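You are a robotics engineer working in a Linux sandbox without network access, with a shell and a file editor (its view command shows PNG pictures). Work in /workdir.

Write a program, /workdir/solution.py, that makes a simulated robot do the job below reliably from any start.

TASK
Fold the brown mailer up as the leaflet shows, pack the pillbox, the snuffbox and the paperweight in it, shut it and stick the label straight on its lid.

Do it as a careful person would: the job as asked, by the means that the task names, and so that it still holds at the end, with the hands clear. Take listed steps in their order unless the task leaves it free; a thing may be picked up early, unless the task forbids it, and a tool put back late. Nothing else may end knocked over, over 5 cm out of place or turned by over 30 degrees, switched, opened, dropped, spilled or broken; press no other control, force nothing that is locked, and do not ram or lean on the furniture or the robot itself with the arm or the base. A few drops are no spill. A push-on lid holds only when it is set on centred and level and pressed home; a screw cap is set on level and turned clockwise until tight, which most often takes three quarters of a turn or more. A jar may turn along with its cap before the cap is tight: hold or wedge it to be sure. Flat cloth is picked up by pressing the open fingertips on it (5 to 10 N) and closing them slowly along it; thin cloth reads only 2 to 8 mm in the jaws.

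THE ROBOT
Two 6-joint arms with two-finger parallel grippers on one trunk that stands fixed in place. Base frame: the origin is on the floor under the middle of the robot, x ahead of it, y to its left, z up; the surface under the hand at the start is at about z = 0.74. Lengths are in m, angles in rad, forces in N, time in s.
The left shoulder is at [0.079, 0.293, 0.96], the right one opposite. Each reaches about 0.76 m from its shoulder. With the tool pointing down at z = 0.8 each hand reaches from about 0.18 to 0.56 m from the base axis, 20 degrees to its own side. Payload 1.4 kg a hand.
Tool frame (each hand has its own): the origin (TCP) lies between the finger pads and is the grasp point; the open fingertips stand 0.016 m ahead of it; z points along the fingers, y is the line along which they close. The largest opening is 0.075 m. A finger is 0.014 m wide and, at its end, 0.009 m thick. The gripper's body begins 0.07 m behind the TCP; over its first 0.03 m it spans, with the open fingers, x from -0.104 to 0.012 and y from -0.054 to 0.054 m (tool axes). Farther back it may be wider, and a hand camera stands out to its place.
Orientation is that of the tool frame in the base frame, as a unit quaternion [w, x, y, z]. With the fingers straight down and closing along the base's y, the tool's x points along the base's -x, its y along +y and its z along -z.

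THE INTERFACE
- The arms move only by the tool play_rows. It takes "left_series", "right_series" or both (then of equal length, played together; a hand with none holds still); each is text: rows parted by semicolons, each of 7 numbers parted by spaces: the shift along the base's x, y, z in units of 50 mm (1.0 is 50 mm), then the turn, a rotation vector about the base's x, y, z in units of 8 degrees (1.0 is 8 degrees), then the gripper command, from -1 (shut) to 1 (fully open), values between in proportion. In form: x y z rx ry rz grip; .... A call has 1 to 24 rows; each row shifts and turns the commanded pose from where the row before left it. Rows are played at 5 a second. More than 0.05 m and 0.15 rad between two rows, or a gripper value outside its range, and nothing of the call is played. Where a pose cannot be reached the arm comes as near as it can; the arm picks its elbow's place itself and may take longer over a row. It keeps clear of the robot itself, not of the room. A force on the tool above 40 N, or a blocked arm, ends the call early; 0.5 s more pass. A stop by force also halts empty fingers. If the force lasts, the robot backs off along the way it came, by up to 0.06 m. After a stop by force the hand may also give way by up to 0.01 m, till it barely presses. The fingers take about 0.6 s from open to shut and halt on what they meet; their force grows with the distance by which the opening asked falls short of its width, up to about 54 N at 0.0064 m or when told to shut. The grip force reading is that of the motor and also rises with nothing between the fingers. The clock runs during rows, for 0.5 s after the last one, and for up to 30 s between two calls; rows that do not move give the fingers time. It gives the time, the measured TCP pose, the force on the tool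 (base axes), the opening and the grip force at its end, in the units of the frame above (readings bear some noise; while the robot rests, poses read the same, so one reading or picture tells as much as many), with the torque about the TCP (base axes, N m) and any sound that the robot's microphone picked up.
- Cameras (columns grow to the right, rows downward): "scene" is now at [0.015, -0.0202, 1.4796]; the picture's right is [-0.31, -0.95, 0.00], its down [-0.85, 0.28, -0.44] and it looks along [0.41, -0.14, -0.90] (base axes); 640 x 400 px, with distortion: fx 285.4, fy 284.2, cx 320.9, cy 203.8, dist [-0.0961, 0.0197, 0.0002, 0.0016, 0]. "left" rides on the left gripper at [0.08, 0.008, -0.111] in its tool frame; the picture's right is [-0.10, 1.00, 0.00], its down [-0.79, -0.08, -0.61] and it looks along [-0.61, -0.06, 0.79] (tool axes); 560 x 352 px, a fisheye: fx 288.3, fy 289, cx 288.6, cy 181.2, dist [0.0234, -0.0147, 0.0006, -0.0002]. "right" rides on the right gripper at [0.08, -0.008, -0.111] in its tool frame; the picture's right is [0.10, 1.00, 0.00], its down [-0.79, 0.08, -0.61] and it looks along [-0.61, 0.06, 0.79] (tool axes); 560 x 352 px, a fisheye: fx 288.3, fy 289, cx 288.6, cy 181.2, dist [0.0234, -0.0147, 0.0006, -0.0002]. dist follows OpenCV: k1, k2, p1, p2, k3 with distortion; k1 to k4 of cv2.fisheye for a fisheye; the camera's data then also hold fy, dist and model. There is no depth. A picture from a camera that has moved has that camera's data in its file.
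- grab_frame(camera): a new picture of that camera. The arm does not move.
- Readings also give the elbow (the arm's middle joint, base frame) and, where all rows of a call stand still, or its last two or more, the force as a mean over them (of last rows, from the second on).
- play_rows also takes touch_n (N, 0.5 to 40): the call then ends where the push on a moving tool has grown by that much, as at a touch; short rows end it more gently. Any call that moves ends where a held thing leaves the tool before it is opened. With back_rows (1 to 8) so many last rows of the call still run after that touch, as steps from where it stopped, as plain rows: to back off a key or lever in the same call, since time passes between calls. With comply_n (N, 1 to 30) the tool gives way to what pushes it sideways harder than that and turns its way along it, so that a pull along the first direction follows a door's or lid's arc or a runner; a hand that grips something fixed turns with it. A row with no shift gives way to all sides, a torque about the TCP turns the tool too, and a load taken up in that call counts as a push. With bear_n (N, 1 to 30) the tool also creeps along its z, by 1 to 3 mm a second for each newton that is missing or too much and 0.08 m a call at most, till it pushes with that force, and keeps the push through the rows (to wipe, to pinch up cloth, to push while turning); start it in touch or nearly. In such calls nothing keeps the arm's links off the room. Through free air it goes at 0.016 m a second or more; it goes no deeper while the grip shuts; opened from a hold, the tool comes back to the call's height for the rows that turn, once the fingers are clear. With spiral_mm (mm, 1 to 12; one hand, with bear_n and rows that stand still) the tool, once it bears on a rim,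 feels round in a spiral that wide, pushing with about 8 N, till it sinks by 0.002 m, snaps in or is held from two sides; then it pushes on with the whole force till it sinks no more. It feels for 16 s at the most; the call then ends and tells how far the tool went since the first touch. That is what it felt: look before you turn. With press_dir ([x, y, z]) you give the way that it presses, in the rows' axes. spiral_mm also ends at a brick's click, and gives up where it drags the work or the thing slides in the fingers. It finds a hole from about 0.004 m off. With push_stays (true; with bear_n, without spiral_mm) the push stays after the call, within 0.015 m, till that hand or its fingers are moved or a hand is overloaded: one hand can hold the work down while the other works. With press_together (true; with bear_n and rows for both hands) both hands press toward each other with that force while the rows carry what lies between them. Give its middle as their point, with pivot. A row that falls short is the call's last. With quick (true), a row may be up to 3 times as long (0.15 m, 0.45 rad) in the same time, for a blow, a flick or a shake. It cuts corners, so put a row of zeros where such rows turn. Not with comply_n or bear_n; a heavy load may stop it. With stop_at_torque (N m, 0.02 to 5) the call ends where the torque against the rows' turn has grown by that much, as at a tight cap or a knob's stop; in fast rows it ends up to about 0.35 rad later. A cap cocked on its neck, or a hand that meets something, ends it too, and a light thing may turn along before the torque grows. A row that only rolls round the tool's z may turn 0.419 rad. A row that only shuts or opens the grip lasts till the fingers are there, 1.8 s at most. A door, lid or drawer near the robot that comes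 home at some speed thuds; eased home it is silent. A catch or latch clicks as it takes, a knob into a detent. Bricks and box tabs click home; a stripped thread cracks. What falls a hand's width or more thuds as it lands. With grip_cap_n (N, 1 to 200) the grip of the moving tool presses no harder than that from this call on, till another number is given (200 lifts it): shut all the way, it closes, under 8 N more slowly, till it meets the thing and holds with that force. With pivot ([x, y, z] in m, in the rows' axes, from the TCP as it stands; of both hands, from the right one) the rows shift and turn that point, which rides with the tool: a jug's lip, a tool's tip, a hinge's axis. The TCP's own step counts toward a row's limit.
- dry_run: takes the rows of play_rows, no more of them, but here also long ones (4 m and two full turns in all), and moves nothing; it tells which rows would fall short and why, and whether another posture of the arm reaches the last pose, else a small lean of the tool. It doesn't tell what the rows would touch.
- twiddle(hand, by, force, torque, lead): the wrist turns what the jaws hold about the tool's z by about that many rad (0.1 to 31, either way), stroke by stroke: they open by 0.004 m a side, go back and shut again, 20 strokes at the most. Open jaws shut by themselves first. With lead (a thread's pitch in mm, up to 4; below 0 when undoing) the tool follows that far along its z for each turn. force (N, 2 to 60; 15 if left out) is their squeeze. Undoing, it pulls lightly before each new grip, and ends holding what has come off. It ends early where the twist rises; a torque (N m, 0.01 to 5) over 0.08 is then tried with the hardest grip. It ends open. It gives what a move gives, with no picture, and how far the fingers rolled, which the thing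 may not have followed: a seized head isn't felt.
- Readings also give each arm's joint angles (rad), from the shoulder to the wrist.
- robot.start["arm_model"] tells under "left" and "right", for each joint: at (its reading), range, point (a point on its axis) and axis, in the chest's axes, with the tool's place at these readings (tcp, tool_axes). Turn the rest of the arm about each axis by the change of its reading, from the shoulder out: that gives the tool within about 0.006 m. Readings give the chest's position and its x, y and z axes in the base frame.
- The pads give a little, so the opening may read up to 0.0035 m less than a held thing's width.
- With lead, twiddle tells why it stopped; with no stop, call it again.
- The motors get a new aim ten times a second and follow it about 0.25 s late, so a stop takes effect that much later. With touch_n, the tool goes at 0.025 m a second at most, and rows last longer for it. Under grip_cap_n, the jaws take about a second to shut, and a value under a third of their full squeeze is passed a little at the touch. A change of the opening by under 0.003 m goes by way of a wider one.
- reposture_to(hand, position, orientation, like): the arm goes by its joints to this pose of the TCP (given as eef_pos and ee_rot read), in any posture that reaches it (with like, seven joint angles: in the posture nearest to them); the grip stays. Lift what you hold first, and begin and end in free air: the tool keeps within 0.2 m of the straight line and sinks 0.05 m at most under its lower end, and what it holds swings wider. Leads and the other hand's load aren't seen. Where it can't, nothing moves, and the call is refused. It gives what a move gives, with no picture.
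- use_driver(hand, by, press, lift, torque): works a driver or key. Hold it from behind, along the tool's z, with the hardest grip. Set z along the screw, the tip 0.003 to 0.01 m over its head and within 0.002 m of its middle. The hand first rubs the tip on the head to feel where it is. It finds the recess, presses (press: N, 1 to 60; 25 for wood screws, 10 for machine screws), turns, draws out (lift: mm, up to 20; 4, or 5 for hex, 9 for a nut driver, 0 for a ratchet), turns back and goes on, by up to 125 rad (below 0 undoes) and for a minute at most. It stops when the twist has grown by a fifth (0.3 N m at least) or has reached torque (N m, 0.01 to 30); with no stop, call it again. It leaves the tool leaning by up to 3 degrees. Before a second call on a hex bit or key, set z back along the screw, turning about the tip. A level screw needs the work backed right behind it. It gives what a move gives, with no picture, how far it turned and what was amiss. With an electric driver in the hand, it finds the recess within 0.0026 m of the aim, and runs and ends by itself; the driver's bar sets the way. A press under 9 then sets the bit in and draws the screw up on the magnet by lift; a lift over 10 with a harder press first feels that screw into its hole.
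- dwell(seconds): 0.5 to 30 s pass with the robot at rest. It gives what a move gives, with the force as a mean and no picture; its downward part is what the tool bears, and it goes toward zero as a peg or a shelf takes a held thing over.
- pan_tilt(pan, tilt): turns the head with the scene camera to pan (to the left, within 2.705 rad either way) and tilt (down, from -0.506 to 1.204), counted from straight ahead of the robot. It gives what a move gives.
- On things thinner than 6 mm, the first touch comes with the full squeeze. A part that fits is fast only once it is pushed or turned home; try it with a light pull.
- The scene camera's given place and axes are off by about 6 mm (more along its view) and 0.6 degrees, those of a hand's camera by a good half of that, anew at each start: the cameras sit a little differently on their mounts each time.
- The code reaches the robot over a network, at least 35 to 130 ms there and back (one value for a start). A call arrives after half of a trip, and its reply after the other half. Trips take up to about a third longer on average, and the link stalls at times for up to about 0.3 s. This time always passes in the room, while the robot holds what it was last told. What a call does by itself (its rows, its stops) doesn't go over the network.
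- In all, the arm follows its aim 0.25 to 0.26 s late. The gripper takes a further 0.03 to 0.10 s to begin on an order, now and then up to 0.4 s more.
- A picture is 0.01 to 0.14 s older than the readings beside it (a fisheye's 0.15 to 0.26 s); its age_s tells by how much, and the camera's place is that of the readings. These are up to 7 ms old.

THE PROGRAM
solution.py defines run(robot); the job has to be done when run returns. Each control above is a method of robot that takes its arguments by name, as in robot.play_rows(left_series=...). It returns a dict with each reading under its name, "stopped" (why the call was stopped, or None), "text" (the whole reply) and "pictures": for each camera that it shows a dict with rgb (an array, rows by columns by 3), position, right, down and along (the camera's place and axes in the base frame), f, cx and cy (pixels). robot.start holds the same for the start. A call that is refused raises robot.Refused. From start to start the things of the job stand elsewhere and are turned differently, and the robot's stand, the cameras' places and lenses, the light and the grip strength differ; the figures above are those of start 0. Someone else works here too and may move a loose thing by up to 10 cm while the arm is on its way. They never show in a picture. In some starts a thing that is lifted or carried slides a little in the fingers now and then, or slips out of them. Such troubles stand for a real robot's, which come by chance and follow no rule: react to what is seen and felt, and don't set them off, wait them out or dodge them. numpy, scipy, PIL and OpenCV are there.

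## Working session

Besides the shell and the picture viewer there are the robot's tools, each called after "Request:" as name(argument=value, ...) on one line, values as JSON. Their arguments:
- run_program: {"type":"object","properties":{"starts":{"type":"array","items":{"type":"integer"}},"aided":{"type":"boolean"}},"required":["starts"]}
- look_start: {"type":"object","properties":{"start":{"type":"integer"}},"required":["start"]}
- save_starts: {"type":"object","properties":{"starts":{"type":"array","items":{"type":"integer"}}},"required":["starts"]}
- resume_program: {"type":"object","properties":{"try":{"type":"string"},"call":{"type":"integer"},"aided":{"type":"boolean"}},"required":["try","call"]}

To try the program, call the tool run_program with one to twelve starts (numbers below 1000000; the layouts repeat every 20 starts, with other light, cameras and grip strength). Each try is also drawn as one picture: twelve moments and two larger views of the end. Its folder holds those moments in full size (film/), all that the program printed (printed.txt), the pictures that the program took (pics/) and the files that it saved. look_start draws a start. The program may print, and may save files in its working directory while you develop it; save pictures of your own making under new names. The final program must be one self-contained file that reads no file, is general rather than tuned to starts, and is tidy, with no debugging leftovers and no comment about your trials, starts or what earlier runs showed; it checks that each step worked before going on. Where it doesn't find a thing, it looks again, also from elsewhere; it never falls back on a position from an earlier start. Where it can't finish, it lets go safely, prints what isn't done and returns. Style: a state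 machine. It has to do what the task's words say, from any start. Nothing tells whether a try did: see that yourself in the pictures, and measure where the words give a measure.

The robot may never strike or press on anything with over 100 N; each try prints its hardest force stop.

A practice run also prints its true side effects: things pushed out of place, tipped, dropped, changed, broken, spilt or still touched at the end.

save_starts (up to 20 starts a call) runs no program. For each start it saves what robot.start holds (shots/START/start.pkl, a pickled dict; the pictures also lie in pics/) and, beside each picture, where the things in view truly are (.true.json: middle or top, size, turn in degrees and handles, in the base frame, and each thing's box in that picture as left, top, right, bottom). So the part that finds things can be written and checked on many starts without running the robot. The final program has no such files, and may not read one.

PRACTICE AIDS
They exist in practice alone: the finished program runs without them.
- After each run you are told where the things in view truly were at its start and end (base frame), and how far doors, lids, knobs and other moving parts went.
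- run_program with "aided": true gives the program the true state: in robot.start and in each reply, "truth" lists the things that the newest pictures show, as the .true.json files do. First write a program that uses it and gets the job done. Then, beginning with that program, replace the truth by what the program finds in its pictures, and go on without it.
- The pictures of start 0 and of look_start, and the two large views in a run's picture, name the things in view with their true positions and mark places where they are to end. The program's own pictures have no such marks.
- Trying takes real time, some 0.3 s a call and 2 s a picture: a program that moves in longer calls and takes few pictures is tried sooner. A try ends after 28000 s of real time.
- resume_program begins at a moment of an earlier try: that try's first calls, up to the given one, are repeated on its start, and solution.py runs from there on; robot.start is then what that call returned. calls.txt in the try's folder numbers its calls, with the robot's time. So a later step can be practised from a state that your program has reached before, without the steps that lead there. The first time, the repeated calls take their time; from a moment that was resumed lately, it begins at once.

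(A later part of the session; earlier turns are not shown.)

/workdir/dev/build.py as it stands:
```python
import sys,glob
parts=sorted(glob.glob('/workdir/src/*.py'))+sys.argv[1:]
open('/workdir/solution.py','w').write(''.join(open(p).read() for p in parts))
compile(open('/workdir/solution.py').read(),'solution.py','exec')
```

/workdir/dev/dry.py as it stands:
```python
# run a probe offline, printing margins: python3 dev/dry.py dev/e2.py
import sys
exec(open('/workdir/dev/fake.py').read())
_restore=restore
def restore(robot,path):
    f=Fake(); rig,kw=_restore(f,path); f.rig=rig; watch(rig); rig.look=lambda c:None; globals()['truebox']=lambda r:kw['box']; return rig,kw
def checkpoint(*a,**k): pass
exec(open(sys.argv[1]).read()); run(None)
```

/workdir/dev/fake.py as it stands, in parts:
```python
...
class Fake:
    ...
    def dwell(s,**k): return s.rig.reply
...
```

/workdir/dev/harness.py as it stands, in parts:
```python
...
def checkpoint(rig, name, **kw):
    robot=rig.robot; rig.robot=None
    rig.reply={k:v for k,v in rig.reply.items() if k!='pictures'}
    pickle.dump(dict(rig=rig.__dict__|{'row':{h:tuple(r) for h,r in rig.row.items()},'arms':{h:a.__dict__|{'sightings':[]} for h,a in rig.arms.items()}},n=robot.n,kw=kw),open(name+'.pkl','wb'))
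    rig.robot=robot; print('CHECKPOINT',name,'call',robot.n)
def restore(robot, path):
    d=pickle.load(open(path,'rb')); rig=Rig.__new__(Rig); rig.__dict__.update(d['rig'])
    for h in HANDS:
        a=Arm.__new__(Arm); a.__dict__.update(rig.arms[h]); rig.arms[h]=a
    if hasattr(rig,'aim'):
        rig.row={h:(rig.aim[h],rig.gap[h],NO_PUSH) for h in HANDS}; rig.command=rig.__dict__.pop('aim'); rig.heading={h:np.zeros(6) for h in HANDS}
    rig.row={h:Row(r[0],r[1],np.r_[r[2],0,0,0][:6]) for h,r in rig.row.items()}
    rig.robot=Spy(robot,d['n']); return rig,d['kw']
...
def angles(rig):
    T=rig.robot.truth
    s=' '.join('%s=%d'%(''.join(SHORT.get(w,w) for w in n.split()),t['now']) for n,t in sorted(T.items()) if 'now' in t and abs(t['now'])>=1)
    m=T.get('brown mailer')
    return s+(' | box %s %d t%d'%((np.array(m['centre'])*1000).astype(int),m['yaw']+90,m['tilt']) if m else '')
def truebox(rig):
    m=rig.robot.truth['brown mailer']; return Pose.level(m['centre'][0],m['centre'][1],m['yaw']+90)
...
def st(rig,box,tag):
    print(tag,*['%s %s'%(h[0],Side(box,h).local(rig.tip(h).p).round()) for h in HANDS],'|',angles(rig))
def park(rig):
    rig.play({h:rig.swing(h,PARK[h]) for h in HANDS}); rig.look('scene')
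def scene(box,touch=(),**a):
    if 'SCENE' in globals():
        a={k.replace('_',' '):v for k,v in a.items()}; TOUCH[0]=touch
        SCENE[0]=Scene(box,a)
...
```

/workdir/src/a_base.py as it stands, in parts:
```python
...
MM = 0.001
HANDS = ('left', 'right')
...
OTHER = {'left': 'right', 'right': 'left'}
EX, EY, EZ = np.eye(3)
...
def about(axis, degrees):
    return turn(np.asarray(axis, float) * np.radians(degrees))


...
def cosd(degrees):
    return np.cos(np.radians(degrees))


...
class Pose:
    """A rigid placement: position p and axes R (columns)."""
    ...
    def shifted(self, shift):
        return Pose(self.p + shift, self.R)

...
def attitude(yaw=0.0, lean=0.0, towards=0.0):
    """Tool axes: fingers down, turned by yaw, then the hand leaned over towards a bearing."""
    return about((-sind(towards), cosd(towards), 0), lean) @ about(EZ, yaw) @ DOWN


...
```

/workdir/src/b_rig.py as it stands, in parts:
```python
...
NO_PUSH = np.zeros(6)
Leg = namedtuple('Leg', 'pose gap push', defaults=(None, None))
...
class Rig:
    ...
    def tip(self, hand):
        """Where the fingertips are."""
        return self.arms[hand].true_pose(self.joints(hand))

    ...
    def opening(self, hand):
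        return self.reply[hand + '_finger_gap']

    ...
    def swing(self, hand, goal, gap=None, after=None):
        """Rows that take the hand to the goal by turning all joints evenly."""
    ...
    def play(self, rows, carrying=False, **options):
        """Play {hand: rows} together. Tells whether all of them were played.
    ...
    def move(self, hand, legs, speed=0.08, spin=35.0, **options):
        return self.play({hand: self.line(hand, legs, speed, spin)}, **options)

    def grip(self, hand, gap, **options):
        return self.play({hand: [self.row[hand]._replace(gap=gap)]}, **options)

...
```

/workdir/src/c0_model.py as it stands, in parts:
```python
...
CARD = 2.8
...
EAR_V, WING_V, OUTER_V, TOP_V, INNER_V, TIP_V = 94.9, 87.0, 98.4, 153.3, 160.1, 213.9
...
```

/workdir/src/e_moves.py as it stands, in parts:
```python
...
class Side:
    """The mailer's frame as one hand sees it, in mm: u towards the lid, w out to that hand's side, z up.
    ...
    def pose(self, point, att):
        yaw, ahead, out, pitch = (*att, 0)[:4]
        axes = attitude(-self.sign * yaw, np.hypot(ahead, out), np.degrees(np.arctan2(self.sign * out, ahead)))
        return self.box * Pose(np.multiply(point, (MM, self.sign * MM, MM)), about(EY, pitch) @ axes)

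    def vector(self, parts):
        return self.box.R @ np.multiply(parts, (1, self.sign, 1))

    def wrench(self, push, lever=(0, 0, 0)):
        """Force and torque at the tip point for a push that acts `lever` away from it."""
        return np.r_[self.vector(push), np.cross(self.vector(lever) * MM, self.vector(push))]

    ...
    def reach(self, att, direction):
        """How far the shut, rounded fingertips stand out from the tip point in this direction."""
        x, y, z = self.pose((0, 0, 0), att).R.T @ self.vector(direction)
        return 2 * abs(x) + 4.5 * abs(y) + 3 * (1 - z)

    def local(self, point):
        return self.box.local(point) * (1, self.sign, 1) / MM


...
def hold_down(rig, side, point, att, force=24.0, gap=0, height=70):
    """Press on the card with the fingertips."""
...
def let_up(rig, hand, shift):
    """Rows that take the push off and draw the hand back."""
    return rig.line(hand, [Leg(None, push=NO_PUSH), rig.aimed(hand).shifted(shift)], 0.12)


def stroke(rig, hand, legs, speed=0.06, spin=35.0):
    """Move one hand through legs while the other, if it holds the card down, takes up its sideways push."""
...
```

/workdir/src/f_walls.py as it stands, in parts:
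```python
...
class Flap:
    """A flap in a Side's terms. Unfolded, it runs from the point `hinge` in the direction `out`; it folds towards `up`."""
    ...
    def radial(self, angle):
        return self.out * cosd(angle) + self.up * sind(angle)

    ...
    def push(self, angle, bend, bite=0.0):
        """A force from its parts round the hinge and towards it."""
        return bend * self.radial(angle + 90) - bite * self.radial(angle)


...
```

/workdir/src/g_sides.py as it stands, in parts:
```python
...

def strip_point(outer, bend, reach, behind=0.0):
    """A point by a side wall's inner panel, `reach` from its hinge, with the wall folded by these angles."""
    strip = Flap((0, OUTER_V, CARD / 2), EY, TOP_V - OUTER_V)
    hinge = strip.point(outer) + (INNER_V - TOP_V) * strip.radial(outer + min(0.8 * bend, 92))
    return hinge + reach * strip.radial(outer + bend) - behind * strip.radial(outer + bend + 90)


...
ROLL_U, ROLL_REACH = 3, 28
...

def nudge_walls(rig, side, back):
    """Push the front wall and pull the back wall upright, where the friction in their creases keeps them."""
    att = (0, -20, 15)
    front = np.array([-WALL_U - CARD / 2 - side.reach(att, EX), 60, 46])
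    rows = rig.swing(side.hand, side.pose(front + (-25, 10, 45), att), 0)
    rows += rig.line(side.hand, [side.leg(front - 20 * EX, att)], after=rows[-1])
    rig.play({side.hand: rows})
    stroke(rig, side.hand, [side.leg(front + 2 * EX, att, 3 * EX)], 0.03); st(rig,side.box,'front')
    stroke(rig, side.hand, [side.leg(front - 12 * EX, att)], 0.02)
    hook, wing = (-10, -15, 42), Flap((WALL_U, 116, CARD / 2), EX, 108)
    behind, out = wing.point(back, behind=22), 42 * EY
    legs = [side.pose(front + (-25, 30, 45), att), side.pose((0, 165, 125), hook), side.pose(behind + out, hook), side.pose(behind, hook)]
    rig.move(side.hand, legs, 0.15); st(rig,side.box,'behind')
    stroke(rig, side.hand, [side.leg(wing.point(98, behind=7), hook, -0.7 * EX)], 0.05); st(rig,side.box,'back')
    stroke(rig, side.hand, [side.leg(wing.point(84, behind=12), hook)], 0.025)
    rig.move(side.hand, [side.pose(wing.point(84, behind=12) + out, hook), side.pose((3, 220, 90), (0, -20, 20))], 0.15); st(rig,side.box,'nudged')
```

```bash
cd /workdir; python3 - <<'E'
s=open('src/g_sides.py').read()
i=s.index('def strip_point'); j=s.index('def nudge_walls')
s=s[:i]+'''SIDE_U, ROLL_REACH = 3, 36
SIDE_FLAP = Flap((SIDE_U, OUTER_V, CARD / 2), EY, TIP_V + 2 - OUTER_V)
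CREASE = [(3, 0, 5.3, -3), (8, 0.3, 5.3, -8), (14, 1, 5.3, -14), (21, 2.5, 5.3, -20), (29, 3.3, 5.3, -22), (34, 3.5, 5.3, -20)]
RAISE = [(7, 0.5, 3.5, 8), (12, 1, 4, 9), (18, 2, 4, 11), (25, 3, 3.5, 13), (33, 4, 2.8, 16), (42, 5, 2, 19), (52, 6, 1.2, 22),
         (64, 7, 0.6, 24), (76, 8, 0.4, 26), (88, 9, 0.4, 26), (100, 10, 0.4, 26)]
ROLL = [(22, 32, 29, 30, None, 0, 0), (45, 34, 31, 32, None, 0.5, 0), (65, 38, 33, 34, None, 1.5, 0), (82, 42, 34, 36, 12, 1.8, 0.6),
        (92, 52, 35, 36, 24, 2.2, 1.8), (92, 76, 35, 30, 8, 2.0, 4), (92, 95, 36, 22, 0, 2, 5), (92, 120, 37, 12, -1, 2, 4.5),
        (92, 145, 37, 4, -1, 2, 3), (92, 160, 37, 1, -1, 2, 2)]


def hold_floor(rig, box, hand):
    return hold_down(rig, Side(box, hand), (-1, 43, 3), (96, -15, 29), 16, 0, 90)


def crease_side(rig, side):
    """Lift a flat side strip by its cut edge, so that it keeps a kink and its edge stays off the table."""
    att, down = (0, -20, 0), -1.2 * EZ
    foot = SIDE_FLAP.point(0) * (1, 1, 0) + side.reach(att, -EY) * EY + (side.reach(att, -EZ) - 0.3) * EZ
    rig.play({side.hand: rig.swing(side.hand, side.pose(foot + (0, 15, 60), att), 0)})
    legs = [side.leg(foot + (0, 7, 10), att), side.leg(foot + 3 * EY, att, down), side.leg(foot - 2 * EY, att, down - 3 * EY)]
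    stroke(rig, side.hand, legs + [side.leg(foot - EY, att, down + (rub, -4.5, 0)) for rub in (3, -3, 0)], 0.04)
    offset = side.local(rig.tip(side.hand).p) - SIDE_FLAP.point(0); print('  start',offset)
    legs = [side.leg(SIDE_FLAP.point(angle, SIDE_FLAP.radius - short) + offset, (0, -20, lean),
                     SIDE_FLAP.push(angle, 1.6 * min(1, angle / 20), bite)) for angle, short, bite, lean in CREASE]
    stroke(rig, side.hand, legs); st(rig,side.box,'creased')
    rig.robot.dwell(seconds=1.5)
    stroke(rig, side.hand, [legs[3]._replace(push=NO_PUSH), side.pose(SIDE_FLAP.point(12) + 16 * EY, att)], 0.08); st(rig,side.box,'rest')


def raise_side(rig, side):
    """Carry a side strip's kinked edge up on a fingertip till the wall nearly stands, and let it spring back."""
    att = (0, -20, 8)
    foot = SIDE_FLAP.point(0) + (side.reach(att, -EY) - 3) * EY + 1.5 * EZ
    rig.play({side.hand: rig.swing(side.hand, side.pose(foot + (0, 22, 35), att), 0)})
    stroke(rig, side.hand, [side.leg(foot + 12 * EY, att), side.leg(foot, att, -3.5 * EY)], 0.06)
    offset = side.local(rig.tip(side.hand).p) - SIDE_FLAP.point(RAISE[0][0]); print('  start',offset)
    legs = [side.leg(SIDE_FLAP.point(angle, SIDE_FLAP.radius - short) + offset * (1, 1, 1 - angle / 130), (0, -20 - max(0, angle - 46) / 5, lean),
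                     SIDE_FLAP.push(angle, 1.6 * min(1, (angle - 5) / 14), bite)) for angle, short, bite, lean in RAISE]
    stroke(rig, side.hand, legs); st(rig,side.box,'top')
    rig.robot.dwell(seconds=2)
    stroke(rig, side.hand, [leg._replace(push=NO_PUSH) for leg in legs[-2:-7:-1]] + [legs[-6].pose.shifted(side.vector((0, 8, -5)) * MM)], 0.1); st(rig,side.box,'rest')


def strip_point(outer, bend, reach, behind=0.0):
    """A point by a side wall's inner panel, `reach` from its hinge, with the wall folded by these angles."""
    strip = Flap((SIDE_U, OUTER_V, CARD / 2), EY, TOP_V - OUTER_V)
    hinge = strip.point(outer) + (INNER_V - TOP_V) * strip.radial(outer + min(0.8 * bend, 92))
    return hinge + reach * strip.radial(outer + bend) - behind * strip.radial(outer + bend + 90)


def roll_leg(side, outer, bend, back, lean, clear, inward, down):
    """The inner fingertip on the inner panel's back, the other one `clear` of the upright wall, or shut."""
    axes = side.box.R @ about(EX, -side.sign * lean) @ attitude(0, back, 180)
    point = strip_point(outer, bend, ROLL_REACH, 4.8)
    gap = 0 if clear is None else max(0, (OUTER_V + CARD / 2 + clear - point[1]) / cosd(lean) - 3.3)
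    shift = axes[:, 1] * side.sign * (gap / 2 + 3.3) + 3 * axes[:, 2]
    return Leg(Pose(side.pose(point, (0, 0, 0)).p + shift * MM, axes), gap * MM, side.wrench((0.4 * down, -inward, -down)))


def roll_side(rig, side):
    """Roll a raised side strip over the ears and squeeze its tab along the floor into the slot."""
    legs = [roll_leg(side, *key) for key in ROLL]
    stroke(rig, side.hand, legs[:8]); st(rig,side.box,'over')
    rig.robot.dwell(seconds=4)
    stroke(rig, side.hand, legs[8:]); st(rig,side.box,'down')

    def leg(back, lean, down, z):
        return side.leg((SIDE_U, EAR_V, z), (0, -back, lean), (0.4 * down, 0, -down), 0)

    rig.move(side.hand, [leg(37, 0, 3, 17)], grip_cap_n=24)
    rig.grip(side.hand, 0); st(rig,side.box,'squeezed'); print(rig.opening(side.hand))
    rig.move(side.hand, [leg(back, 0, 12, 14) for back in (37, 44, 37, 44, 37)]); st(rig,side.box,'slid'); print(rig.opening(side.hand))
    rig.move(side.hand, [leg(37, -7, 7, 10), leg(37, 0, 2, 10)]); st(rig,side.box,'rocked'); print(rig.opening(side.hand))
    rig.grip(side.hand, 0.024, grip_cap_n=200); st(rig,side.box,'open')
    rig.move(side.hand, [side.leg((SIDE_U - 20, EAR_V, 80), (0, -33, 0))], 0.1); st(rig,side.box,'out')


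def press_side(rig, side):
    """Press a rolled side wall home from above."""
    att, top = (0, -28, 8), np.array([0, EAR_V - 2, 60])
    rig.move(side.hand, [side.leg(top + 18 * EZ, att, gap=0)])
    rig.move(side.hand, [side.leg(top, att), side.leg(top, att, (5, 0, -20))], 0.04); st(rig,side.box,'pressed')
    rig.play({side.hand: let_up(rig, side.hand, side.vector((-20, 30, 50)) * MM)}); st(rig,side.box,'let up')


'''+s[j:]
open('src/g_sides.py','w').write(s)
E
cat > dev/e2.py <<'E'
def run(robot):
    rig,kw=restore(robot,'/workdir/runs/062_start16/p8.pkl'); box=goal=kw['box']
    state={'back':88,'front':85,'right back ear':88,'left back ear':88,'right front ear':92,'left front ear':92}; scene(box,**state)
    side=Side(box,'right')
    roll_side(rig,side); 
    state.update({'right outer':90,'right top':90,'right inner':90}); scene(box,**state)
    press_side(rig,side)
    rig.play({'left': let_up(rig, 'left', 0.12 * EZ)}); park(rig); box=truebox(rig)
    checkpoint(rig,'p10',box=box)
    hold_floor(rig,box,'right'); side=Side(box,'left')
    crease_side(rig,side); raise_side(rig,side); roll_side(rig,side); 
    state.update({'left outer':90,'left top':90,'left inner':90}); scene(box,**state)
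    press_side(rig,side)
    rig.play({'right': let_up(rig, 'right', 0.12 * EZ)}); park(rig); box=truebox(rig)
    checkpoint(rig,'p11',box=box)
E
python3 dev/dry.py dev/e2.py 2>&1| grep -E 'real|other|card|block|table|Err|Fail' | uniq | head -40; python3 dev/build.py dev/harness.py dev/e2.py
```

```text
stroke<roll_side r.card 0(tip/right back ear@19/20) l.card 1(body/front@0/20)
stroke<roll_side r.card 0(tip/right back ear@0/3) l.card 1(body/front@0/3) real 21(body@2/3)
move<roll_side   r.card -3(tip/right front ear@0/1) real 24(body@0/1)
grip<roll_side   r.card -3(tip/right front ear@0/1) real 24(body@0/1)
move<roll_side   r.card -3(tip/right front ear@0/7) real 24(body@0/7)
move<roll_side   r.card -4(tip/right back ear@2/4) other 23(links@0/4) real 13(links@2/4)
grip<roll_side   r.card 7(finger/front@0/1) real 24(body@0/1)
move<roll_side   r.card 8(tip/right back ear@0/4)
move<press_sid   r.card 5(body/tuck@1/2)
move<press_sid   r.card 0(tip/right outer@2/9)
press_sid<run    r.card 0(tip/right outer@0/9)
run<<module>     l.card 1(body/front@0/10)
hold_down<hold_floo r.card -1(finger/right top@22/26)
stroke<crease_si r.card -1(finger/right top@0/14)
stroke<crease_si l.card -3(body/left wing@6/9) r.card -1(finger/right top@0/9)
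stroke<crease_si l.card 0(body/left wing@0/5) r.card -1(finger/right top@0/5)
stroke<raise_sid r.card -1(finger/right top@0/5)
stroke<raise_sid r.card -1(finger/right top@0/20)
stroke<raise_sid r.card -1(finger/right top@0/11)
stroke<roll_side l.card 0(tip/left back ear@19/20) r.card -1(finger/right top@0/20)
stroke<roll_side l.card 0(tip/left back ear@0/3) r.card -1(finger/right top@0/3)
move<roll_side   l.card -3(tip/left front ear@0/1)
grip<roll_side   l.card -3(tip/left front ear@0/1)
move<roll_side   l.card -3(tip/left front ear@0/7)
move<roll_side   l.card -4(tip/left back ear@2/4) real 16(links@2/4)
grip<roll_side   l.card 7(finger/front@0/1)
move<roll_side   l.card 8(tip/left back ear@0/4)
move<press_sid   l.card 5(body/tuck@1/2)
move<press_sid   l.card 0(tip/left outer@2/9)
press_sid<run    l.card 0(tip/left outer@0/9)
run<<module>     r.card -1(finger/right top@0/10)
```

```bash
cd /workdir; sed -i 's/(-1, 43, 3), (96/(-1, 39, 3), (96/; s/att, down = (0, -20, 0), -1.2/att, down = (0, -23, 0), -1.2/; s/+ offset, (0, -20, lean),/+ offset, (0, -23, lean),/' src/g_sides.py; python3 dev/dry.py dev/e2.py 2>&1| grep -E 'real|other|card|block|table|Err|Fail' | uniq | sed -n 13,18p; python3 dev/build.py dev/harness.py dev/e2.py
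```

```text
hold_down<hold_floo r.card 1(body/front@22/26)
stroke<crease_si r.card 1(body/front@0/14)
stroke<crease_si l.card -2(body/left wing@4/9) r.card 1(body/front@0/9)
stroke<crease_si l.card 2(body/left wing@0/5) r.card 1(body/front@0/5)
stroke<raise_sid r.card 1(body/front@0/5)
stroke<raise_sid r.card 1(body/front@0/20)
```

Request:
resume_program(try="062_start16", call=201, aided=true)

```text
start 16: the program ran to its end; ended at 573 s after 42 calls; force stops 0; side effects: none; picture: runs/064_start16/film.png
truly, at the start (base frame, m): brown mailer middle [0.369, -0.034, 0.741], turned -101.0 degrees; pillbox middle [0.295, 0.306, 0.751], turned -124.0 degrees; brown mailer inside top [0.373, -0.035, 0.743], turned -101.0 degrees; snuffbox middle [0.502, 0.289, 0.751], turned -43.0 degrees; paperweight middle [0.364, 0.264, 0.751], turned -109.0 degrees; label middle [0.346, -0.382, 0.815], turned -68.0 degrees; label feeder middle [0.388, -0.365, 0.777], turned -68.0 degrees; brown mailer left front ear middle [0.316, 0.096, 0.741], turned to -0.0 degrees (shut 90.0, open 0.0); brown mailer left inner wall middle [0.406, 0.149, 0.741], turned to -0.0 degrees (shut 90.0, open 0.0); brown mailer left wall top middle [0.4, 0.12, 0.741], turned to -0.0 degrees (shut 90.0, open 0.0); brown mailer left outer wall middle [0.394, 0.09, 0.741], turned to -0.0 degrees (shut 90.0, open 0.0); brown mailer front wall middle [0.292, -0.018, 0.741], turned to 0.0 degrees (shut 90.0, open 0.0); brown mailer left back ear middle [0.469, 0.066, 0.741], turned to 0.0 degrees (shut 90.0, open 0.0); brown mailer right inner wall middle [0.333, -0.217, 0.741], turned to 0.0 degrees (shut 90.0, open 0.0); brown mailer back wall middle [0.447, -0.049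, 0.741], turned to -0.0 degrees (shut 90.0, open 0.0); brown mailer right wall top middle [0.339, -0.188, 0.741], turned to -0.0 degrees (shut 90.0, open 0.0)
truly, at the end (base frame, m): brown mailer middle [0.401, -0.002, 0.741], turned -90.0 degrees; pillbox middle [0.295, 0.306, 0.751], turned -124.0 degrees; brown mailer inside top [0.405, -0.002, 0.743], turned -90.0 degrees; snuffbox middle [0.502, 0.289, 0.751], turned -43.0 degrees; paperweight middle [0.364, 0.264, 0.751], turned -109.0 degrees; label middle [0.345, -0.383, 0.815], turned -68.0 degrees; label feeder middle [0.387, -0.365, 0.777], turned -68.0 degrees; brown mailer right wall top middle [0.401, -0.137, 0.785], turned to 57.0 degrees (shut 90.0, open 0.0); brown mailer left wall top middle [0.402, 0.131, 0.787], turned to 57.0 degrees (shut 90.0, open 0.0); brown mailer right inner wall middle [0.401, -0.112, 0.798], turned to 54.4 degrees (shut 90.0, open 0.0); brown mailer left inner wall middle [0.402, 0.105, 0.799], turned to 53.8 degrees (shut 90.0, open 0.0); brown mailer right lid wing middle [0.455, -0.109, 0.847], turned to 1.4 degrees (shut 90.0, open 0.0); brown mailer left lid wing middle [0.456, 0.105, 0.847], turned to 0.0 degrees (shut 90.0, open 0.0); brown mailer right outer wall middle [0.401, -0.119, 0.762], turned to 46.4 degrees (shut 90.0, open 0.0); brown mailer right front ear middle [0.37, -0.097, 0.769], turned to 90.0 degrees (shut 90.0, open 0.0); brown mailer left outer wall middle [0.402, 0.114, 0.763], turned to 50.1 degrees (shut 90.0, open 0.0)
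truly, parts that move: brown mailer left front ear turns from 90 (shut) to 0 (open) degrees: -0 at the start, -0 to 93.1 on the way, 89.9 at the end; brown mailer left inner wall turns from 90 (shut) to 0 (open) degrees: -0 at the start, -1.6 to 107.6 on the way, 53.8 at the end; brown mailer left wall top turns from 90 (shut) to 0 (open) degrees: -0 at the start, -0 to 98.4 on the way, 57 at the end; brown mailer left outer wall turns from 90 (shut) to 0 (open) degrees: -0 at the start, -0 to 90.4 on the way, 50.1 at the end; brown mailer front wall turns from 90 (shut) to 0 (open) degrees: 0 at the start, 0 to 92.9 on the way, 85.9 at the end; brown mailer left back ear turns from 90 (shut) to 0 (open) degrees: 0 at the start, 0 to 90.2 on the way, 88.3 at the end; brown mailer right inner wall turns from 90 (shut) to 0 (open) degrees: 0 at the start, -1.4 to 109.1 on the way, 54.4 at the end; brown mailer back wall turns from 90 (shut) to 0 (open) degrees: -0 at the start, -0 to 92.7 on the way, 87 at the end
.  0.] r [10. 92. 22.] | B=88 F=85 LBe=88 LFe=93 RBe=90 RFe=90 Ri=73 Ro=90 Rt=88 | box [399  -2 741] 0 t0
0.0199
rocked l [-5. 44.  0.] r [11. 95. 22.] | B=88 F=85 LBe=88 LFe=93 RBe=91 RFe=91 Ri=109 Ro=90 Rt=68 | box [399  -2 741] 0 t0
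0.01
open l [-5. 44.  0.] r [ 9. 93. 18.] | B=88 F=85 LBe=88 LFe=93 RBe=89 RFe=89 Ri=89 Ro=88 Rt=76 | box [399  -2 741] 0 t0
out l [-5. 44.  0.] r [-19.  95.  77.] | B=88 F=85 LBe=88 LFe=93 RFe=88 Ri=54 Rlidw=1 Ro=52 Rt=57 | box [399  -2 741] 0 t0
pressed l [-5. 44.  0.] r [-1. 95. 56.] | B=88 F=86 LBe=88 LFe=93 RBe=86 RFe=89 Ri=61 Rlidw=1 Ro=50 Rt=58 | box [399  -2 741] 0 t0
let up l [-5. 44.  0.] r [-23. 124. 108.] | B=88 F=85 LBe=88 LFe=93 RFe=90 Ri=54 Rlidw=1 Ro=50 Rt=57 | box [399  -2 741] 0 t0
CHECKPOINT p10 call 216
  start [ 2.5  6.  -0.3]
creased l [  5. 187.  61.] r [-5. 39.  1.] | B=88 F=85 Li=13 Lo=7 Lt=47 RBe=86 RFe=90 Ri=54 Ro=46 Rt=57 | box [400  -2 741] 0 t0
rest l [  5. 230.  25.] r [-5. 40.  1.] | B=88 F=85 Li=1 Lt=22 RBe=86 RFe=90 Ri=54 Ro=46 Rt=57 | box [400  -2 741] 0 t0
  start [  2.2  -1.7 -12.2]
top l [  4.  77. 102.] r [-4. 40.  1.] | B=88 F=85 Li=5 Lo=84 Lt=36 RBe=86 RFe=90 Ri=54 Ro=46 | box [400  -2 741] 0 t0
rest l [  7. 189.  63.] r [-4. 40.  1.] | B=88 F=85 Li=1 Lo=44 Lt=23 RBe=86 RFe=90 Ri=54 Ro=46 Rt=57 | box [400  -2 741] 0 t0
over l [ 8. 80. 33.] r [-5. 39.  1.] | F=86 LBe=90 LFe=92 Li=27 Lo=90 Lt=97 RBe=86 RFe=90 Ri=54 Ro=46 | box [400  -2 741] 0 t0
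down l [ 9. 88. 26.] r [-5. 40.  1.] | F=86 LBe=89 LFe=90 Li=59 Lo=90 Lt=98 RBe=86 RFe=90 Ri=54 Ro=46 | box [400  -2 741] 0 t0
squeezed l [10. 92. 24.] r [-5. 40.  1.] | F=85 LBe=89 LFe=89 Li=69 Lo=89 Lt=91 RBe=86 RFe=90 Ri=54 Ro=46 | box [401  -2 741] 0 t0
0.0203
slid l [11. 92. 22.] r [-4. 40.  1.] | F=85 LBe=89 LFe=90 Li=75 Lo=90 Lt=86 RBe=86 RFe=90 Ri=54 Ro=46 | box [401  -2 741] 0 t0
0.0191
rocked l [12. 95. 22.] r [-4. 40.  1.] | F=85 LBe=90 LFe=91 Li=107 Lo=90 Lt=68 RBe=86 RFe=90 Ri=54 Ro=46 | box [401  -2 741] 0 t0
0.0108
open l [ 9. 94. 13.] r [-4. 40.  1.] | F=85 LBe=89 LFe=89 Li=88 Lo=88 Lt=78 RBe=86 RFe=90 Ri=54 Ro=46 | box [401  -2 741] 0 t0
out l [-16.  95.  79.] r [-4. 40.  1.] | B=87 F=85 LFe=88 Li=53 Lo=51 Lt=57 RBe=86 RFe=90 Ri=54 Ro=46 | box [401  -2 741] 0 t0
pressed l [-1. 97. 56.] r [-4. 40.  1.] | F=85 LBe=88 LFe=89 Li=59 Lo=50 Lt=61 RBe=86 RFe=90 Ro=46 | box [401  -2 741] 0 t0
let up l [-18. 124. 108.] r [-4. 40.  1.] | B=87 F=85 Li=53 Lt=57 RBe=86 RFe=90 Ri=54 Ro=46 Rt=57 | box [401  -2 741] 0 t0
CHECKPOINT p11 call 243
```

```bash
cd /workdir
cat > dev/e2.py <<'E'
def run(robot):
    rig,kw=restore(robot,'/workdir/runs/064_start16/p11.pkl'); box=goal=kw['box']
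    state={'back':88,'front':85,'right back ear':88,'left back ear':88,'right front ear':92,'left front ear':92}
    for h in HANDS: state.update({h+' outer':50,h+' top':57,h+' inner':54})
    for hand in ('right','left'):
        scene(box,**state); side=Side(box,hand)
        def note(t):
            T=rig.robot.truth; p=rig.tip(hand)
            print(t,side.local(p.p).round(),'lean %d'%np.degrees(np.arcsin(-side.vector(EY)@p.R[:,2])),round(rig.opening(hand)*1000,1),rig.reply[hand+'_grip_force'],[T[hand+n]['now'] if hand+n in T else None for n in (' outer wall',' wall top',' inner wall')])
        legs=[roll_leg(side,*k) for k in ROLL[4:]]
        first=legs[0].pose.shifted(side.vector((0,25,-6))*MM)
        rig.play({hand:rig.swing(hand,first.shifted(side.vector((0,20,40))*MM),0.07)})
        stroke(rig,hand,[first,legs[0]._replace(push=NO_PUSH),legs[1]._replace(push=NO_PUSH)]+legs[2:]); note('down')
        def leg(back, lean, down, z, twist=0,ahead=0):
            l=side.leg((SIDE_U, EAR_V+0.5, z), (0, -back, lean), (ahead * down, 0, -down), 0)
            return l._replace(push=l.push+np.r_[0,0,0,side.box.R@EX*side.sign*twist])
        rig.move(hand,[leg(37,0,0,19)],grip_cap_n=200); rig.grip(hand,0); note('hard')
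        if hand=='right':
            for a,t in ((-3,0.7),(-7,1.3),(-12,1.6),(-16,1.6),(0,0)):
                rig.move(hand,[leg(37,a,6,19,t)]); note('rock %d'%a)
        else:
            for cap,d in ((35,20),(35,28)):
                rig.grip(hand,0,grip_cap_n=cap)
                rig.move(hand,[leg(b,0,d,17,0,0.15) for b in (37,45,37,45,37)]); note('slide %d'%d)
            rig.move(hand,[leg(37,0,3,12)]); note('free')
        rig.grip(hand,0.024,grip_cap_n=200); note('open')
        rig.move(hand, [side.leg((SIDE_U - 20, EAR_V, 85), (0, -33, 0))], 0.1); note('out')
        park(rig); box=truebox(rig)
E
python3 dev/dry.py dev/e2.py 2>&1| grep -E 'real|other|card|block|table|Err|Fail' | uniq | head -20; python3 dev/build.py dev/harness.py dev/e2.py
```

```text
stroke<run       r.card -7(finger/right inner@15/16)
move<run         r.card -10(finger/right inner@0/1)
grip<run         r.card -10(finger/right inner@0/1)
move<run         r.card -11(finger/right inner@0/2)
move<run         r.card -9(finger/right inner@0/1)
move<run         r.card -8(finger/right inner@0/1)
move<run         r.card -10(finger/right inner@0/1)
move<run         r.card -10(finger/right inner@2/3)
grip<run         r.card -8(finger/right inner@0/1)
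move<run         r.card -4(finger/right inner@0/4)
stroke<run       l.card -8(finger/left inner@15/16)
move<run         l.card -9(finger/left inner@0/1)
grip<run         l.card -9(finger/left inner@0/1)
move<run         l.block 10(cam@12/14) l.card -10(finger/left inner@12/14)
grip<run         l.block 19(cam@0/1) l.card -9(finger/left inner@0/1)
move<run         l.block -3(cam@8/11) l.table 24(cam@4/11) l.card -12(finger/left inner@8/11)
move<run         l.block 8(cam@0/7) l.card -11(finger/left inner@6/7)
grip<run         l.card -9(finger/left inner@0/1)
move<run         l.card -5(finger/left inner@0/4)
```

```bash
cd /workdir; sed -i 's/(37,45,37,45,37)/(36,41,34,41,34,41,36)/' dev/e2.py; python3 dev/dry.py dev/e2.py 2>&1| grep -E 'block' | uniq | head -20; python3 dev/build.py dev/harness.py dev/e2.py
```

```text
move<run         l.block 10(cam@6/12) l.card -10(finger/left inner@6/12)
grip<run         l.block 21(cam@0/1) l.card -9(finger/left inner@0/1)
move<run         l.block 4(cam@8/9) l.card -9(finger/left inner@4/9)
move<run         l.block 11(cam@0/7) l.card -11(finger/left inner@6/7)
```

Request:
resume_program(try="064_start16", call=243, aided=true)

```text
start 16: the program crashed; ended at 599 s after 15 calls; force stops 0; side effects: parcel box right side is still touched; parcel box right inner is still touched; picture: runs/065_start16/film.png
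truly, at the start (base frame, m): brown mailer middle [0.369, -0.034, 0.741], turned -101.0 degrees; pillbox middle [0.295, 0.306, 0.751], turned -124.0 degrees; brown mailer inside top [0.373, -0.035, 0.743], turned -101.0 degrees; snuffbox middle [0.502, 0.289, 0.751], turned -43.0 degrees; paperweight middle [0.364, 0.264, 0.751], turned -109.0 degrees; label middle [0.346, -0.382, 0.815], turned -68.0 degrees; label feeder middle [0.388, -0.365, 0.777], turned -68.0 degrees; brown mailer left front ear middle [0.316, 0.096, 0.741], turned to -0.0 degrees (shut 90.0, open 0.0); brown mailer left inner wall middle [0.406, 0.149, 0.741], turned to -0.0 degrees (shut 90.0, open 0.0); brown mailer left wall top middle [0.4, 0.12, 0.741], turned to -0.0 degrees (shut 90.0, open 0.0); brown mailer left outer wall middle [0.394, 0.09, 0.741], turned to -0.0 degrees (shut 90.0, open 0.0); brown mailer front wall middle [0.292, -0.018, 0.741], turned to 0.0 degrees (shut 90.0, open 0.0); brown mailer left back ear middle [0.469, 0.066, 0.741], turned to 0.0 degrees (shut 90.0, open 0.0); brown mailer right inner wall middle [0.333, -0.217, 0.741], turned to 0.0 degrees (shut 90.0, open 0.0); brown mailer back wall middle [0.447, -0.049, 0.741], turned to -0.0 degrees (shut 90.0, open 0.0); brown mailer right wall top middle [0.339, -0.188, 0.741], turned to -0.0 degrees (shut 90.0, open 0.0)
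truly, at the end (base frame, m): brown mailer middle [0.216, -0.321, 0.932], turned -79.0 degrees; snuffbox middle [0.502, 0.289, 0.751], turned -43.0 degrees; brown mailer right outer wall middle [0.249, -0.406, 0.98], turned to 88.4 degrees (shut 90.0, open 0.0); brown mailer right inner wall middle [0.249, -0.391, 0.979], turned to 88.8 degrees (shut 90.0, open 0.0); brown mailer right front ear middle [0.223, -0.402, 0.996], turned to 89.2 degrees (shut 90.0, open 0.0); brown mailer right wall top middle [0.264, -0.394, 1.001], turned to 73.6 degrees (shut 90.0, open 0.0); brown mailer right back ear middle [0.273, -0.402, 0.961], turned to 89.3 degrees (shut 90.0, open 0.0); brown mailer left wall top middle [0.215, -0.179, 0.929], turned to 56.1 degrees (shut 90.0, open 0.0); brown mailer left outer wall middle [0.206, -0.203, 0.916], turned to 46.5 degrees (shut 90.0, open 0.0); brown mailer left back ear middle [0.238, -0.222, 0.91], turned to 87.9 degrees (shut 90.0, open 0.0); brown mailer front wall middle [0.187, -0.312, 0.983], turned to 85.9 degrees (shut 90.0, open 0.0); brown mailer right lid wing middle [0.337, -0.388, 1.011], turned to 1.3 degrees (shut 90.0, open 0.0); brown mailer left inner wall middle [0.23, -0.193, 0.95], turned to 38.8 degrees (shut 90.0, open 0.0); brown mailer back wall middle [0.275, -0.312, 0.923], turned to 87.7 degrees (shut 90.0, open 0.0); brown mailer left front ear middle [0.189, -0.223, 0.946], turned to 91.6 degrees (shut 90.0, open 0.0); brown mailer left lid wing middle [0.298, -0.186, 0.954], turned to 0.0 degrees (shut 90.0, open 0.0)
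truly, parts that move: brown mailer left front ear turns from 90 (shut) to 0 (open) degrees: -0 at the start, -0 to 93.2 on the way, 91.6 at the end; brown mailer left inner wall turns from 90 (shut) to 0 (open) degrees: -0 at the start, -1.5 to 81.2 on the way, 38.8 at the end; brown mailer left wall top turns from 90 (shut) to 0 (open) degrees: -0 at the start, -0 to 98.2 on the way, 56.1 at the end; brown mailer left outer wall turns from 90 (shut) to 0 (open) degrees: -0 at the start, -0 to 90.4 on the way, 46.5 at the end; brown mailer front wall turns from 90 (shut) to 0 (open) degrees: 0 at the start, 0 to 86.3 on the way, 85.9 at the end; brown mailer left back ear turns from 90 (shut) to 0 (open) degrees: 0 at the start, 0 to 90 on the way, 87.9 at the end; brown mailer right inner wall turns from 90 (shut) to 0 (open) degrees: 0 at the start, 0 to 111.7 on the way, 88.8 at the end; brown mailer back wall turns from 90 (shut) to 0 (open) degrees: -0 at the start, -0 to 88.6 on the way, 87.7 at the end
down [ 4. 79. 18.] lean 2 21.2 0.1 [89.6, 70.0, 106.6]
hard [ 5. 94. 18.] lean 0 8.6 54.3 [90.0, 69.3, 110.7]
rock -3 [-0. 93. 18.] lean -1 8.7 55.0 [90.5, 70.1, 110.0]
rock -7 [ 3. 89. 21.] lean -4 8.9 54.8 [90.5, 71.2, 109.0]
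rock -12 [ 4. 83. 25.] lean -7 9.8 54.7 [90.5, 73.1, 107.1]
rock -16 [ 5. 77. 26.] lean -10 10.5 54.6 [90.5, 75.5, 104.8]
rock 0 [ 5. 90. 18.] lean 0 8.3 55.4 [90.0, 68.3, 111.7]
open [ -9. 102.   9.] lean 0 24.3 0.2 [88.8, 76.7, 90.4]
out [-21.  96.  80.] lean 0 23.7 2.1 [88.5, 73.7, 89.8]
   [call 258] None ["left hand out of reach, approached as far as the arm can: row 1 (row 1: the arm would meet the robot's body; short by 0.013 m and 0.035 rad)"]
Traceback (most recent call last):
  File "solution.py", line 1059, in run
    stroke(rig,hand,[first,legs[0]._replace(push=NO_PUSH),legs[1]._replace(push=NO_PUSH)]+legs[2:]); note('down')
    ~~~~~~^^^^^^^^^^^^^^^^^^^^^^^^^^^^^^^^^^^^^^^^^^^^^^^^^^^^^^^^^^^^^^^^^^^^^^^^^^^^^^^^^^^^^^^^^
  File "solution.py", line 682, in stroke
    rows = {hand: rig.line(hand, legs, speed, spin)}
                  ~~~~~~~~^^^^^^^^^^^^^^^^^^^^^^^^^
  File "solution.py", line 356, in line
    raise Failure(f'the {hand} hand cannot reach {goal.p.round(3)}')
<run_path>.Failure: the left hand cannot reach [ 0.2 -0.2  0.8]
```

```bash
cd /workdir
python3 - <<'E'
s=open('src/g_sides.py').read()
i=s.index('    def leg(back, lean, down, z):'); j=s.index('def press_side')
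s=s[:i].rstrip()+'\n\n\n'+s[j:]
s=s.replace('SIDE_U, ROLL_REACH = 3, 36','SIDE_U, ROLL_REACH = 3, 28').replace("2.2, 1.8), (92, 76, 35, 30, 8, 2.0, 4), (92, 95, 36, 22, 0, 2, 5), (92, 120, 37, 12, -1, 2, 4.5)","2.5, 2), (92, 76, 35, 30, 8, 2.5, 5), (92, 95, 36, 22, 0, 2.5, 6), (92, 120, 37, 12, -1, 2.5, 5.5)")
open('src/g_sides.py','w').write(s)
E
cat > dev/e2.py <<'E'
def run(robot):
    rig,kw=restore(robot,'/workdir/runs/062_start16/p8.pkl'); box=goal=kw['box']
    state={'back':88,'front':85,'right back ear':88,'left back ear':88,'right front ear':92,'left front ear':92}
    for hand in ('right','left'):
        scene(box,**state); side=Side(box,hand)
        def note(t):
            T=rig.robot.truth; p=rig.tip(hand)
            print(t,side.local(p.p).round(),'lean %d'%np.degrees(np.arcsin(-side.vector(EY)@p.R[:,2])),round(rig.opening(hand)*1000,1),rig.reply[hand+'_grip_force'],[T[hand+n]['now'] if hand+n in T else None for n in (' outer wall',' wall top',' inner wall')],T and T['brown mailer']['tilt'])
        if hand=='left':
            hold_floor(rig,box,'right'); crease_side(rig,side); raise_side(rig,side)
        roll_side(rig,side)
        def leg(back, lean, down, z, twist=0,ahead=0.2,gap=0):
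            l=side.leg((SIDE_U, EAR_V+0.5, z), (0, -back, lean), (ahead * down, 0, -down), gap)
            return l._replace(push=l.push+np.r_[0,0,0,side.box.R@EX*side.sign*twist])
        rig.move(hand,[leg(37,0,0,26)],grip_cap_n=200); rig.grip(hand,0); note('hard')
        z,T=26,1.6
        if hand=='left':
            rig.robot.dwell(seconds=2)
            rig.grip(hand,0.018); rig.move(hand,[leg(35,0,0,36,gap=18)]); note('up')
            rig.grip(hand,0,grip_cap_n=40); rig.grip(hand,0); note('again'); z,T=36,0.85
        o=OTHER[hand]; rig.play({o: let_up(rig, o, Side(box,o).vector((-10,50,100))*MM)})
        for a,t in ((-3,0.6),(-7,1),(-12,1),(-16,1),(0,0)):
            rig.move(hand,[leg(35,a,10 if a else 2,z,t*T)]); note('rock %d'%a)
        rig.grip(hand,0.06,grip_cap_n=200); note('open')
        rig.move(hand, [side.leg((SIDE_U - 20, EAR_V, 95), (0, -33, 0))], 0.1); note('out')
        park(rig); box=truebox(rig); checkpoint(rig,'p10'+hand,box=box)
E
python3 dev/dry.py dev/e2.py 2>&1| grep -E 'real|other|block|table|Err|Fail' | uniq | head -20; python3 dev/build.py dev/harness.py dev/e2.py
```

```text
stroke<roll_side r.card 0(tip/right back ear@0/3) l.card 1(body/front@0/3) real 22(body@2/3)
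run<<module>     l.card 1(body/front@0/10) other 9(body@4/10)
move<run         r.card -4(finger/right front ear@0/1) real 12(olink@0/1)
move<run         r.card -5(finger/right front ear@0/1) other 23(olink@0/1) real 1(olink@0/1)
move<run         r.card -4(tip/right back ear@0/3) other 22(olink@0/3) real 17(olink@0/3)
stroke<roll_side l.card 0(tip/left back ear@0/3) r.card 1(body/front@0/3) real 24(body@2/3)
run<<module>     r.card 1(body/front@0/10) other 14(body@4/10)
move<run         l.card -2(tip/left back ear@0/1) other 22(link@0/1) real 22(link@0/1)
move<run         l.card -3(tip/left back ear@0/1) other 8(link@0/1) real 2(link@0/1)
move<run         l.card -3(tip/left back ear@0/1) other 0(link@0/1) real -10(link@0/1)
move<run         l.card -3(tip/left front ear@2/3) other 5(link@0/3) real 7(link@0/3)
```

Request:
resume_program(try="062_start16", call=201, aided=true)

```text
start 16: the program ran to its end; ended at 574 s after 48 calls; force stops 0; side effects: none; picture: runs/066_start16/film.png
truly, at the start (base frame, m): brown mailer middle [0.369, -0.034, 0.741], turned -101.0 degrees; pillbox middle [0.295, 0.306, 0.751], turned -124.0 degrees; brown mailer inside top [0.373, -0.035, 0.743], turned -101.0 degrees; snuffbox middle [0.502, 0.289, 0.751], turned -43.0 degrees; paperweight middle [0.364, 0.264, 0.751], turned -109.0 degrees; label middle [0.346, -0.382, 0.815], turned -68.0 degrees; label feeder middle [0.388, -0.365, 0.777], turned -68.0 degrees; brown mailer left front ear middle [0.316, 0.096, 0.741], turned to -0.0 degrees (shut 90.0, open 0.0); brown mailer left inner wall middle [0.406, 0.149, 0.741], turned to -0.0 degrees (shut 90.0, open 0.0); brown mailer left wall top middle [0.4, 0.12, 0.741], turned to -0.0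 degrees (shut 90.0, open 0.0); brown mailer left outer wall middle [0.394, 0.09, 0.741], turned to -0.0 degrees (shut 90.0, open 0.0); brown mailer front wall middle [0.292, -0.018, 0.741], turned to 0.0 degrees (shut 90.0, open 0.0); brown mailer left back ear middle [0.469, 0.066, 0.741], turned to 0.0 degrees (shut 90.0, open 0.0); brown mailer right inner wall middle [0.333, -0.217, 0.741], turned to 0.0 degrees (shut 90.0, open 0.0); brown mailer back wall middle [0.447, -0.049, 0.741], turned to -0.0 degrees (shut 90.0, open 0.0); brown mailer right wall top middle [0.339, -0.188, 0.741], turned to -0.0 degrees (shut 90.0, open 0.0)
truly, at the end (base frame, m): brown mailer middle [0.396, -0.001, 0.741], turned -94.0 degrees; pillbox middle [0.295, 0.306, 0.751], turned -124.0 degrees; brown mailer inside top [0.4, -0.001, 0.743], turned -94.0 degrees; snuffbox middle [0.502, 0.289, 0.751], turned -43.0 degrees; paperweight middle [0.364, 0.264, 0.751], turned -109.0 degrees; label middle [0.345, -0.383, 0.815], turned -68.0 degrees; label feeder middle [0.387, -0.365, 0.777], turned -68.0 degrees; brown mailer right wall top middle [0.386, -0.139, 0.782], turned to 53.1 degrees (shut 90.0, open 0.0); brown mailer left inner wall middle [0.409, 0.183, 0.756], turned to 0.8 degrees (shut 90.0, open 0.0); brown mailer right inner wall middle [0.388, -0.115, 0.797], turned to 59.3 degrees (shut 90.0, open 0.0); brown mailer right lid wing middle [0.444, -0.111, 0.847], turned to 1.4 degrees (shut 90.0, open 0.0); brown mailer left wall top middle [0.407, 0.155, 0.744], turned to 22.9 degrees (shut 90.0, open 0.0); brown mailer right outer wall middle [0.388, -0.119, 0.76], turned to 42.1 degrees (shut 90.0, open 0.0); brown mailer right front ear middle [0.358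, -0.095, 0.769], turned to 86.4 degrees (shut 90.0, open 0.0); brown mailer left front ear middle [0.372, 0.097, 0.769], turned to 88.7 degrees (shut 90.0, open 0.0); brown mailer left lid wing middle [0.46, 0.102, 0.847], turned to 0.0 degrees (shut 90.0, open 0.0)
truly, parts that move: brown mailer left front ear turns from 90 (shut) to 0 (open) degrees: -0 at the start, -0 to 94.5 on the way, 88.7 at the end; brown mailer left inner wall turns from 90 (shut) to 0 (open) degrees: -0 at the start, -1.6 to 13.7 on the way, 0.8 at the end; brown mailer left wall top turns from 90 (shut) to 0 (open) degrees: -0 at the start, -0 to 48.2 on the way, 22.9 at the end; brown mailer left outer wall turns from 90 (shut) to 0 (open) degrees: -0 at the start, -0 to 4.3 on the way, 0.7 at the end; brown mailer front wall turns from 90 (shut) to 0 (open) degrees: 0 at the start, 0 to 86.3 on the way, 83.1 at the end; brown mailer left back ear turns from 90 (shut) to 0 (open) degrees: 0 at the start, 0 to 88.2 on the way, 87.9 at the end; brown mailer right inner wall turns from 90 (shut) to 0 (open) degrees: 0 at the start, 0 to 114.6 on the way, 59.3 at the end; brown mailer back wall turns from 90 (shut) to 0 (open) degrees: -0 at the start, -0 to 88.6 on the way, 86.6 at the end
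over l [-6. 44.  0.] r [ 6. 83. 37.] | B=88 F=86 LBe=88 LFe=93 RBe=90 RFe=92 Ri=29 Rlidw=1 Ro=90 Rt=97 | box [399  -2 741] 0 t0
   [call 204] stopped in row 3 (right hand): the held thing left the tool; the commanded pose is now the measured one ['stopped in row 3 (right hand): the held thing left the tool; the commanded pose is now the measured one']
down l [-7. 44. -0.] r [ 8. 88. 32.] | B=88 F=86 LBe=88 LFe=93 RBe=89 RFe=89 Ri=60 Rlidw=1 Ro=90 Rt=97 | box [400  -2 741] 0 t0
hard [ 9. 91. 31.] lean 0 15.4 49.8 [90.4, 84.0, 79.7] 0
rock -3 [10. 94. 32.] lean -2 8.8 53.0 [90.5, 73.1, 107.1] 1
rock -7 [ 9. 93. 32.] lean -5 9.8 55.1 [90.5, 79.1, 101.3] 2
   [call 211] None ['heard: click']
rock -12 [11. 88. 31.] lean -9 10.9 55.1 [90.5, 80.4, 100.0] 1
rock -16 [11. 85. 31.] lean -12 12.2 55.3 [90.5, 81.6, 98.9] 0
rock 0 [13. 87. 33.] lean 1 8.1 51.1 [90.2, 65.3, 114.6] 3
open [ 4. 92. 27.] lean 1 60.4 0.1 [85.7, 64.6, 76.4] 0
out [-19.  91.  94.] lean 1 60.0 0.0 [52.1, 56.1, 61.3] 0
CHECKPOINT p10right call 217
  start [ 1.3  4.7 -0.8]
creased l [  4. 188.  58.] r [-6. 38.  1.] | B=87 F=85 Li=13 Lo=4 Lt=47 RBe=86 RFe=86 Ri=61 Ro=50 Rt=56 | box [401  -5 741] -3 t0
rest l [ -6. 233.  18.] r [-5. 39.  1.] | B=87 F=85 Li=1 Lt=23 RBe=86 RFe=86 Ri=61 Ro=50 Rt=56 | box [401  -5 741] -3 t0
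  start [ -8.6  18.4 -14.8]
top l [-18.  96.  97.] r [-5. 38.  1.] | B=87 F=85 LBe=87 LFe=92 RBe=86 RFe=86 Ri=61 Ro=50 Rt=56 | box [401  -5 741] -3 t0
rest l [-14. 212.  54.] r [-5. 39.  1.] | B=87 F=85 Lt=22 lid=2 RBe=86 RFe=86 Ri=61 Ro=50 Rt=56 | box [401  -5 741] -3 t0
over l [-13.  84.  22.] r [-6. 38.  1.] | B=87 F=85 LBe=87 LFe=92 Lt=22 RBe=86 RFe=86 Ri=61 Ro=50 | box [401  -5 741] -3 t0
down l [-5. 83. 20.] r [-5. 38.  1.] | B=87 F=84 LBe=87 LFe=94 Lt=22 RBe=86 RFe=86 Ri=61 Ro=50 | box [401  -5 741] -3 t0
hard [-3. 94. 20.] lean 2 2.2 55.0 [0.1, 22.9, None] 0
up [-7. 99. 28.] lean 1 18.1 0.1 [0.1, 22.9, None] 0
again [-6. 97. 28.] lean 2 2.7 36.6 [0.1, 22.9, None] 0
rock -3 [ -9. 101.  26.] lean -1 2.1 35.5 [1.0, 22.9, 0.8] 0
rock -7 [ -9. 104.  25.] lean -5 3.0 36.9 [1.0, 22.9, 0.8] 0
rock -12 [ -8. 109.  25.] lean -11 5.2 36.5 [1.0, 22.9, 0.8] 0
rock -16 [ -8. 112.  25.] lean -15 6.6 36.7 [1.0, 22.9, 0.8] 0
rock 0 [ -7. 101.  25.] lean 1 2.3 30.1 [2.0, 22.9, 0.8] 2
open [-10. 103.  23.] lean 1 59.8 0.0 [0.7, 22.9, 0.8] 0
out [-27.  98.  87.] lean 2 59.8 0.1 [0.7, None, None] 0
CHECKPOINT p10left call 249
```

```bash
cd /workdir; sed -n '218,232p' runs/066_start16/calls.txt | cut -c1-260; grep -n call runs/066_start16/printed.txt | cut -c1-200
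```

```text
218 512.0 s play_rows
219 513.0 s play_rows
220 515.4 s play_rows
221 518.9 s play_rows
222 521.3 s play_rows
223 523.4 s dwell
224 525.0 s play_rows
225 526.0 s play_rows
226 527.7 s play_rows
227 532.6 s play_rows
228 535.2 s dwell
229 538.0 s play_rows
230 542.9 s play_rows
231 547.5 s dwell
232 548.8 s play_rows
2:   [call 204] stopped in row 3 (right hand): the held thing left the tool; the commanded pose is now the measured one ['stopped in row 3 (right hand): the held thing left the tool; the commanded pos
7:   [call 211] None ['heard: click']
13:CHECKPOINT p10right call 217
32:CHECKPOINT p10left call 249
```

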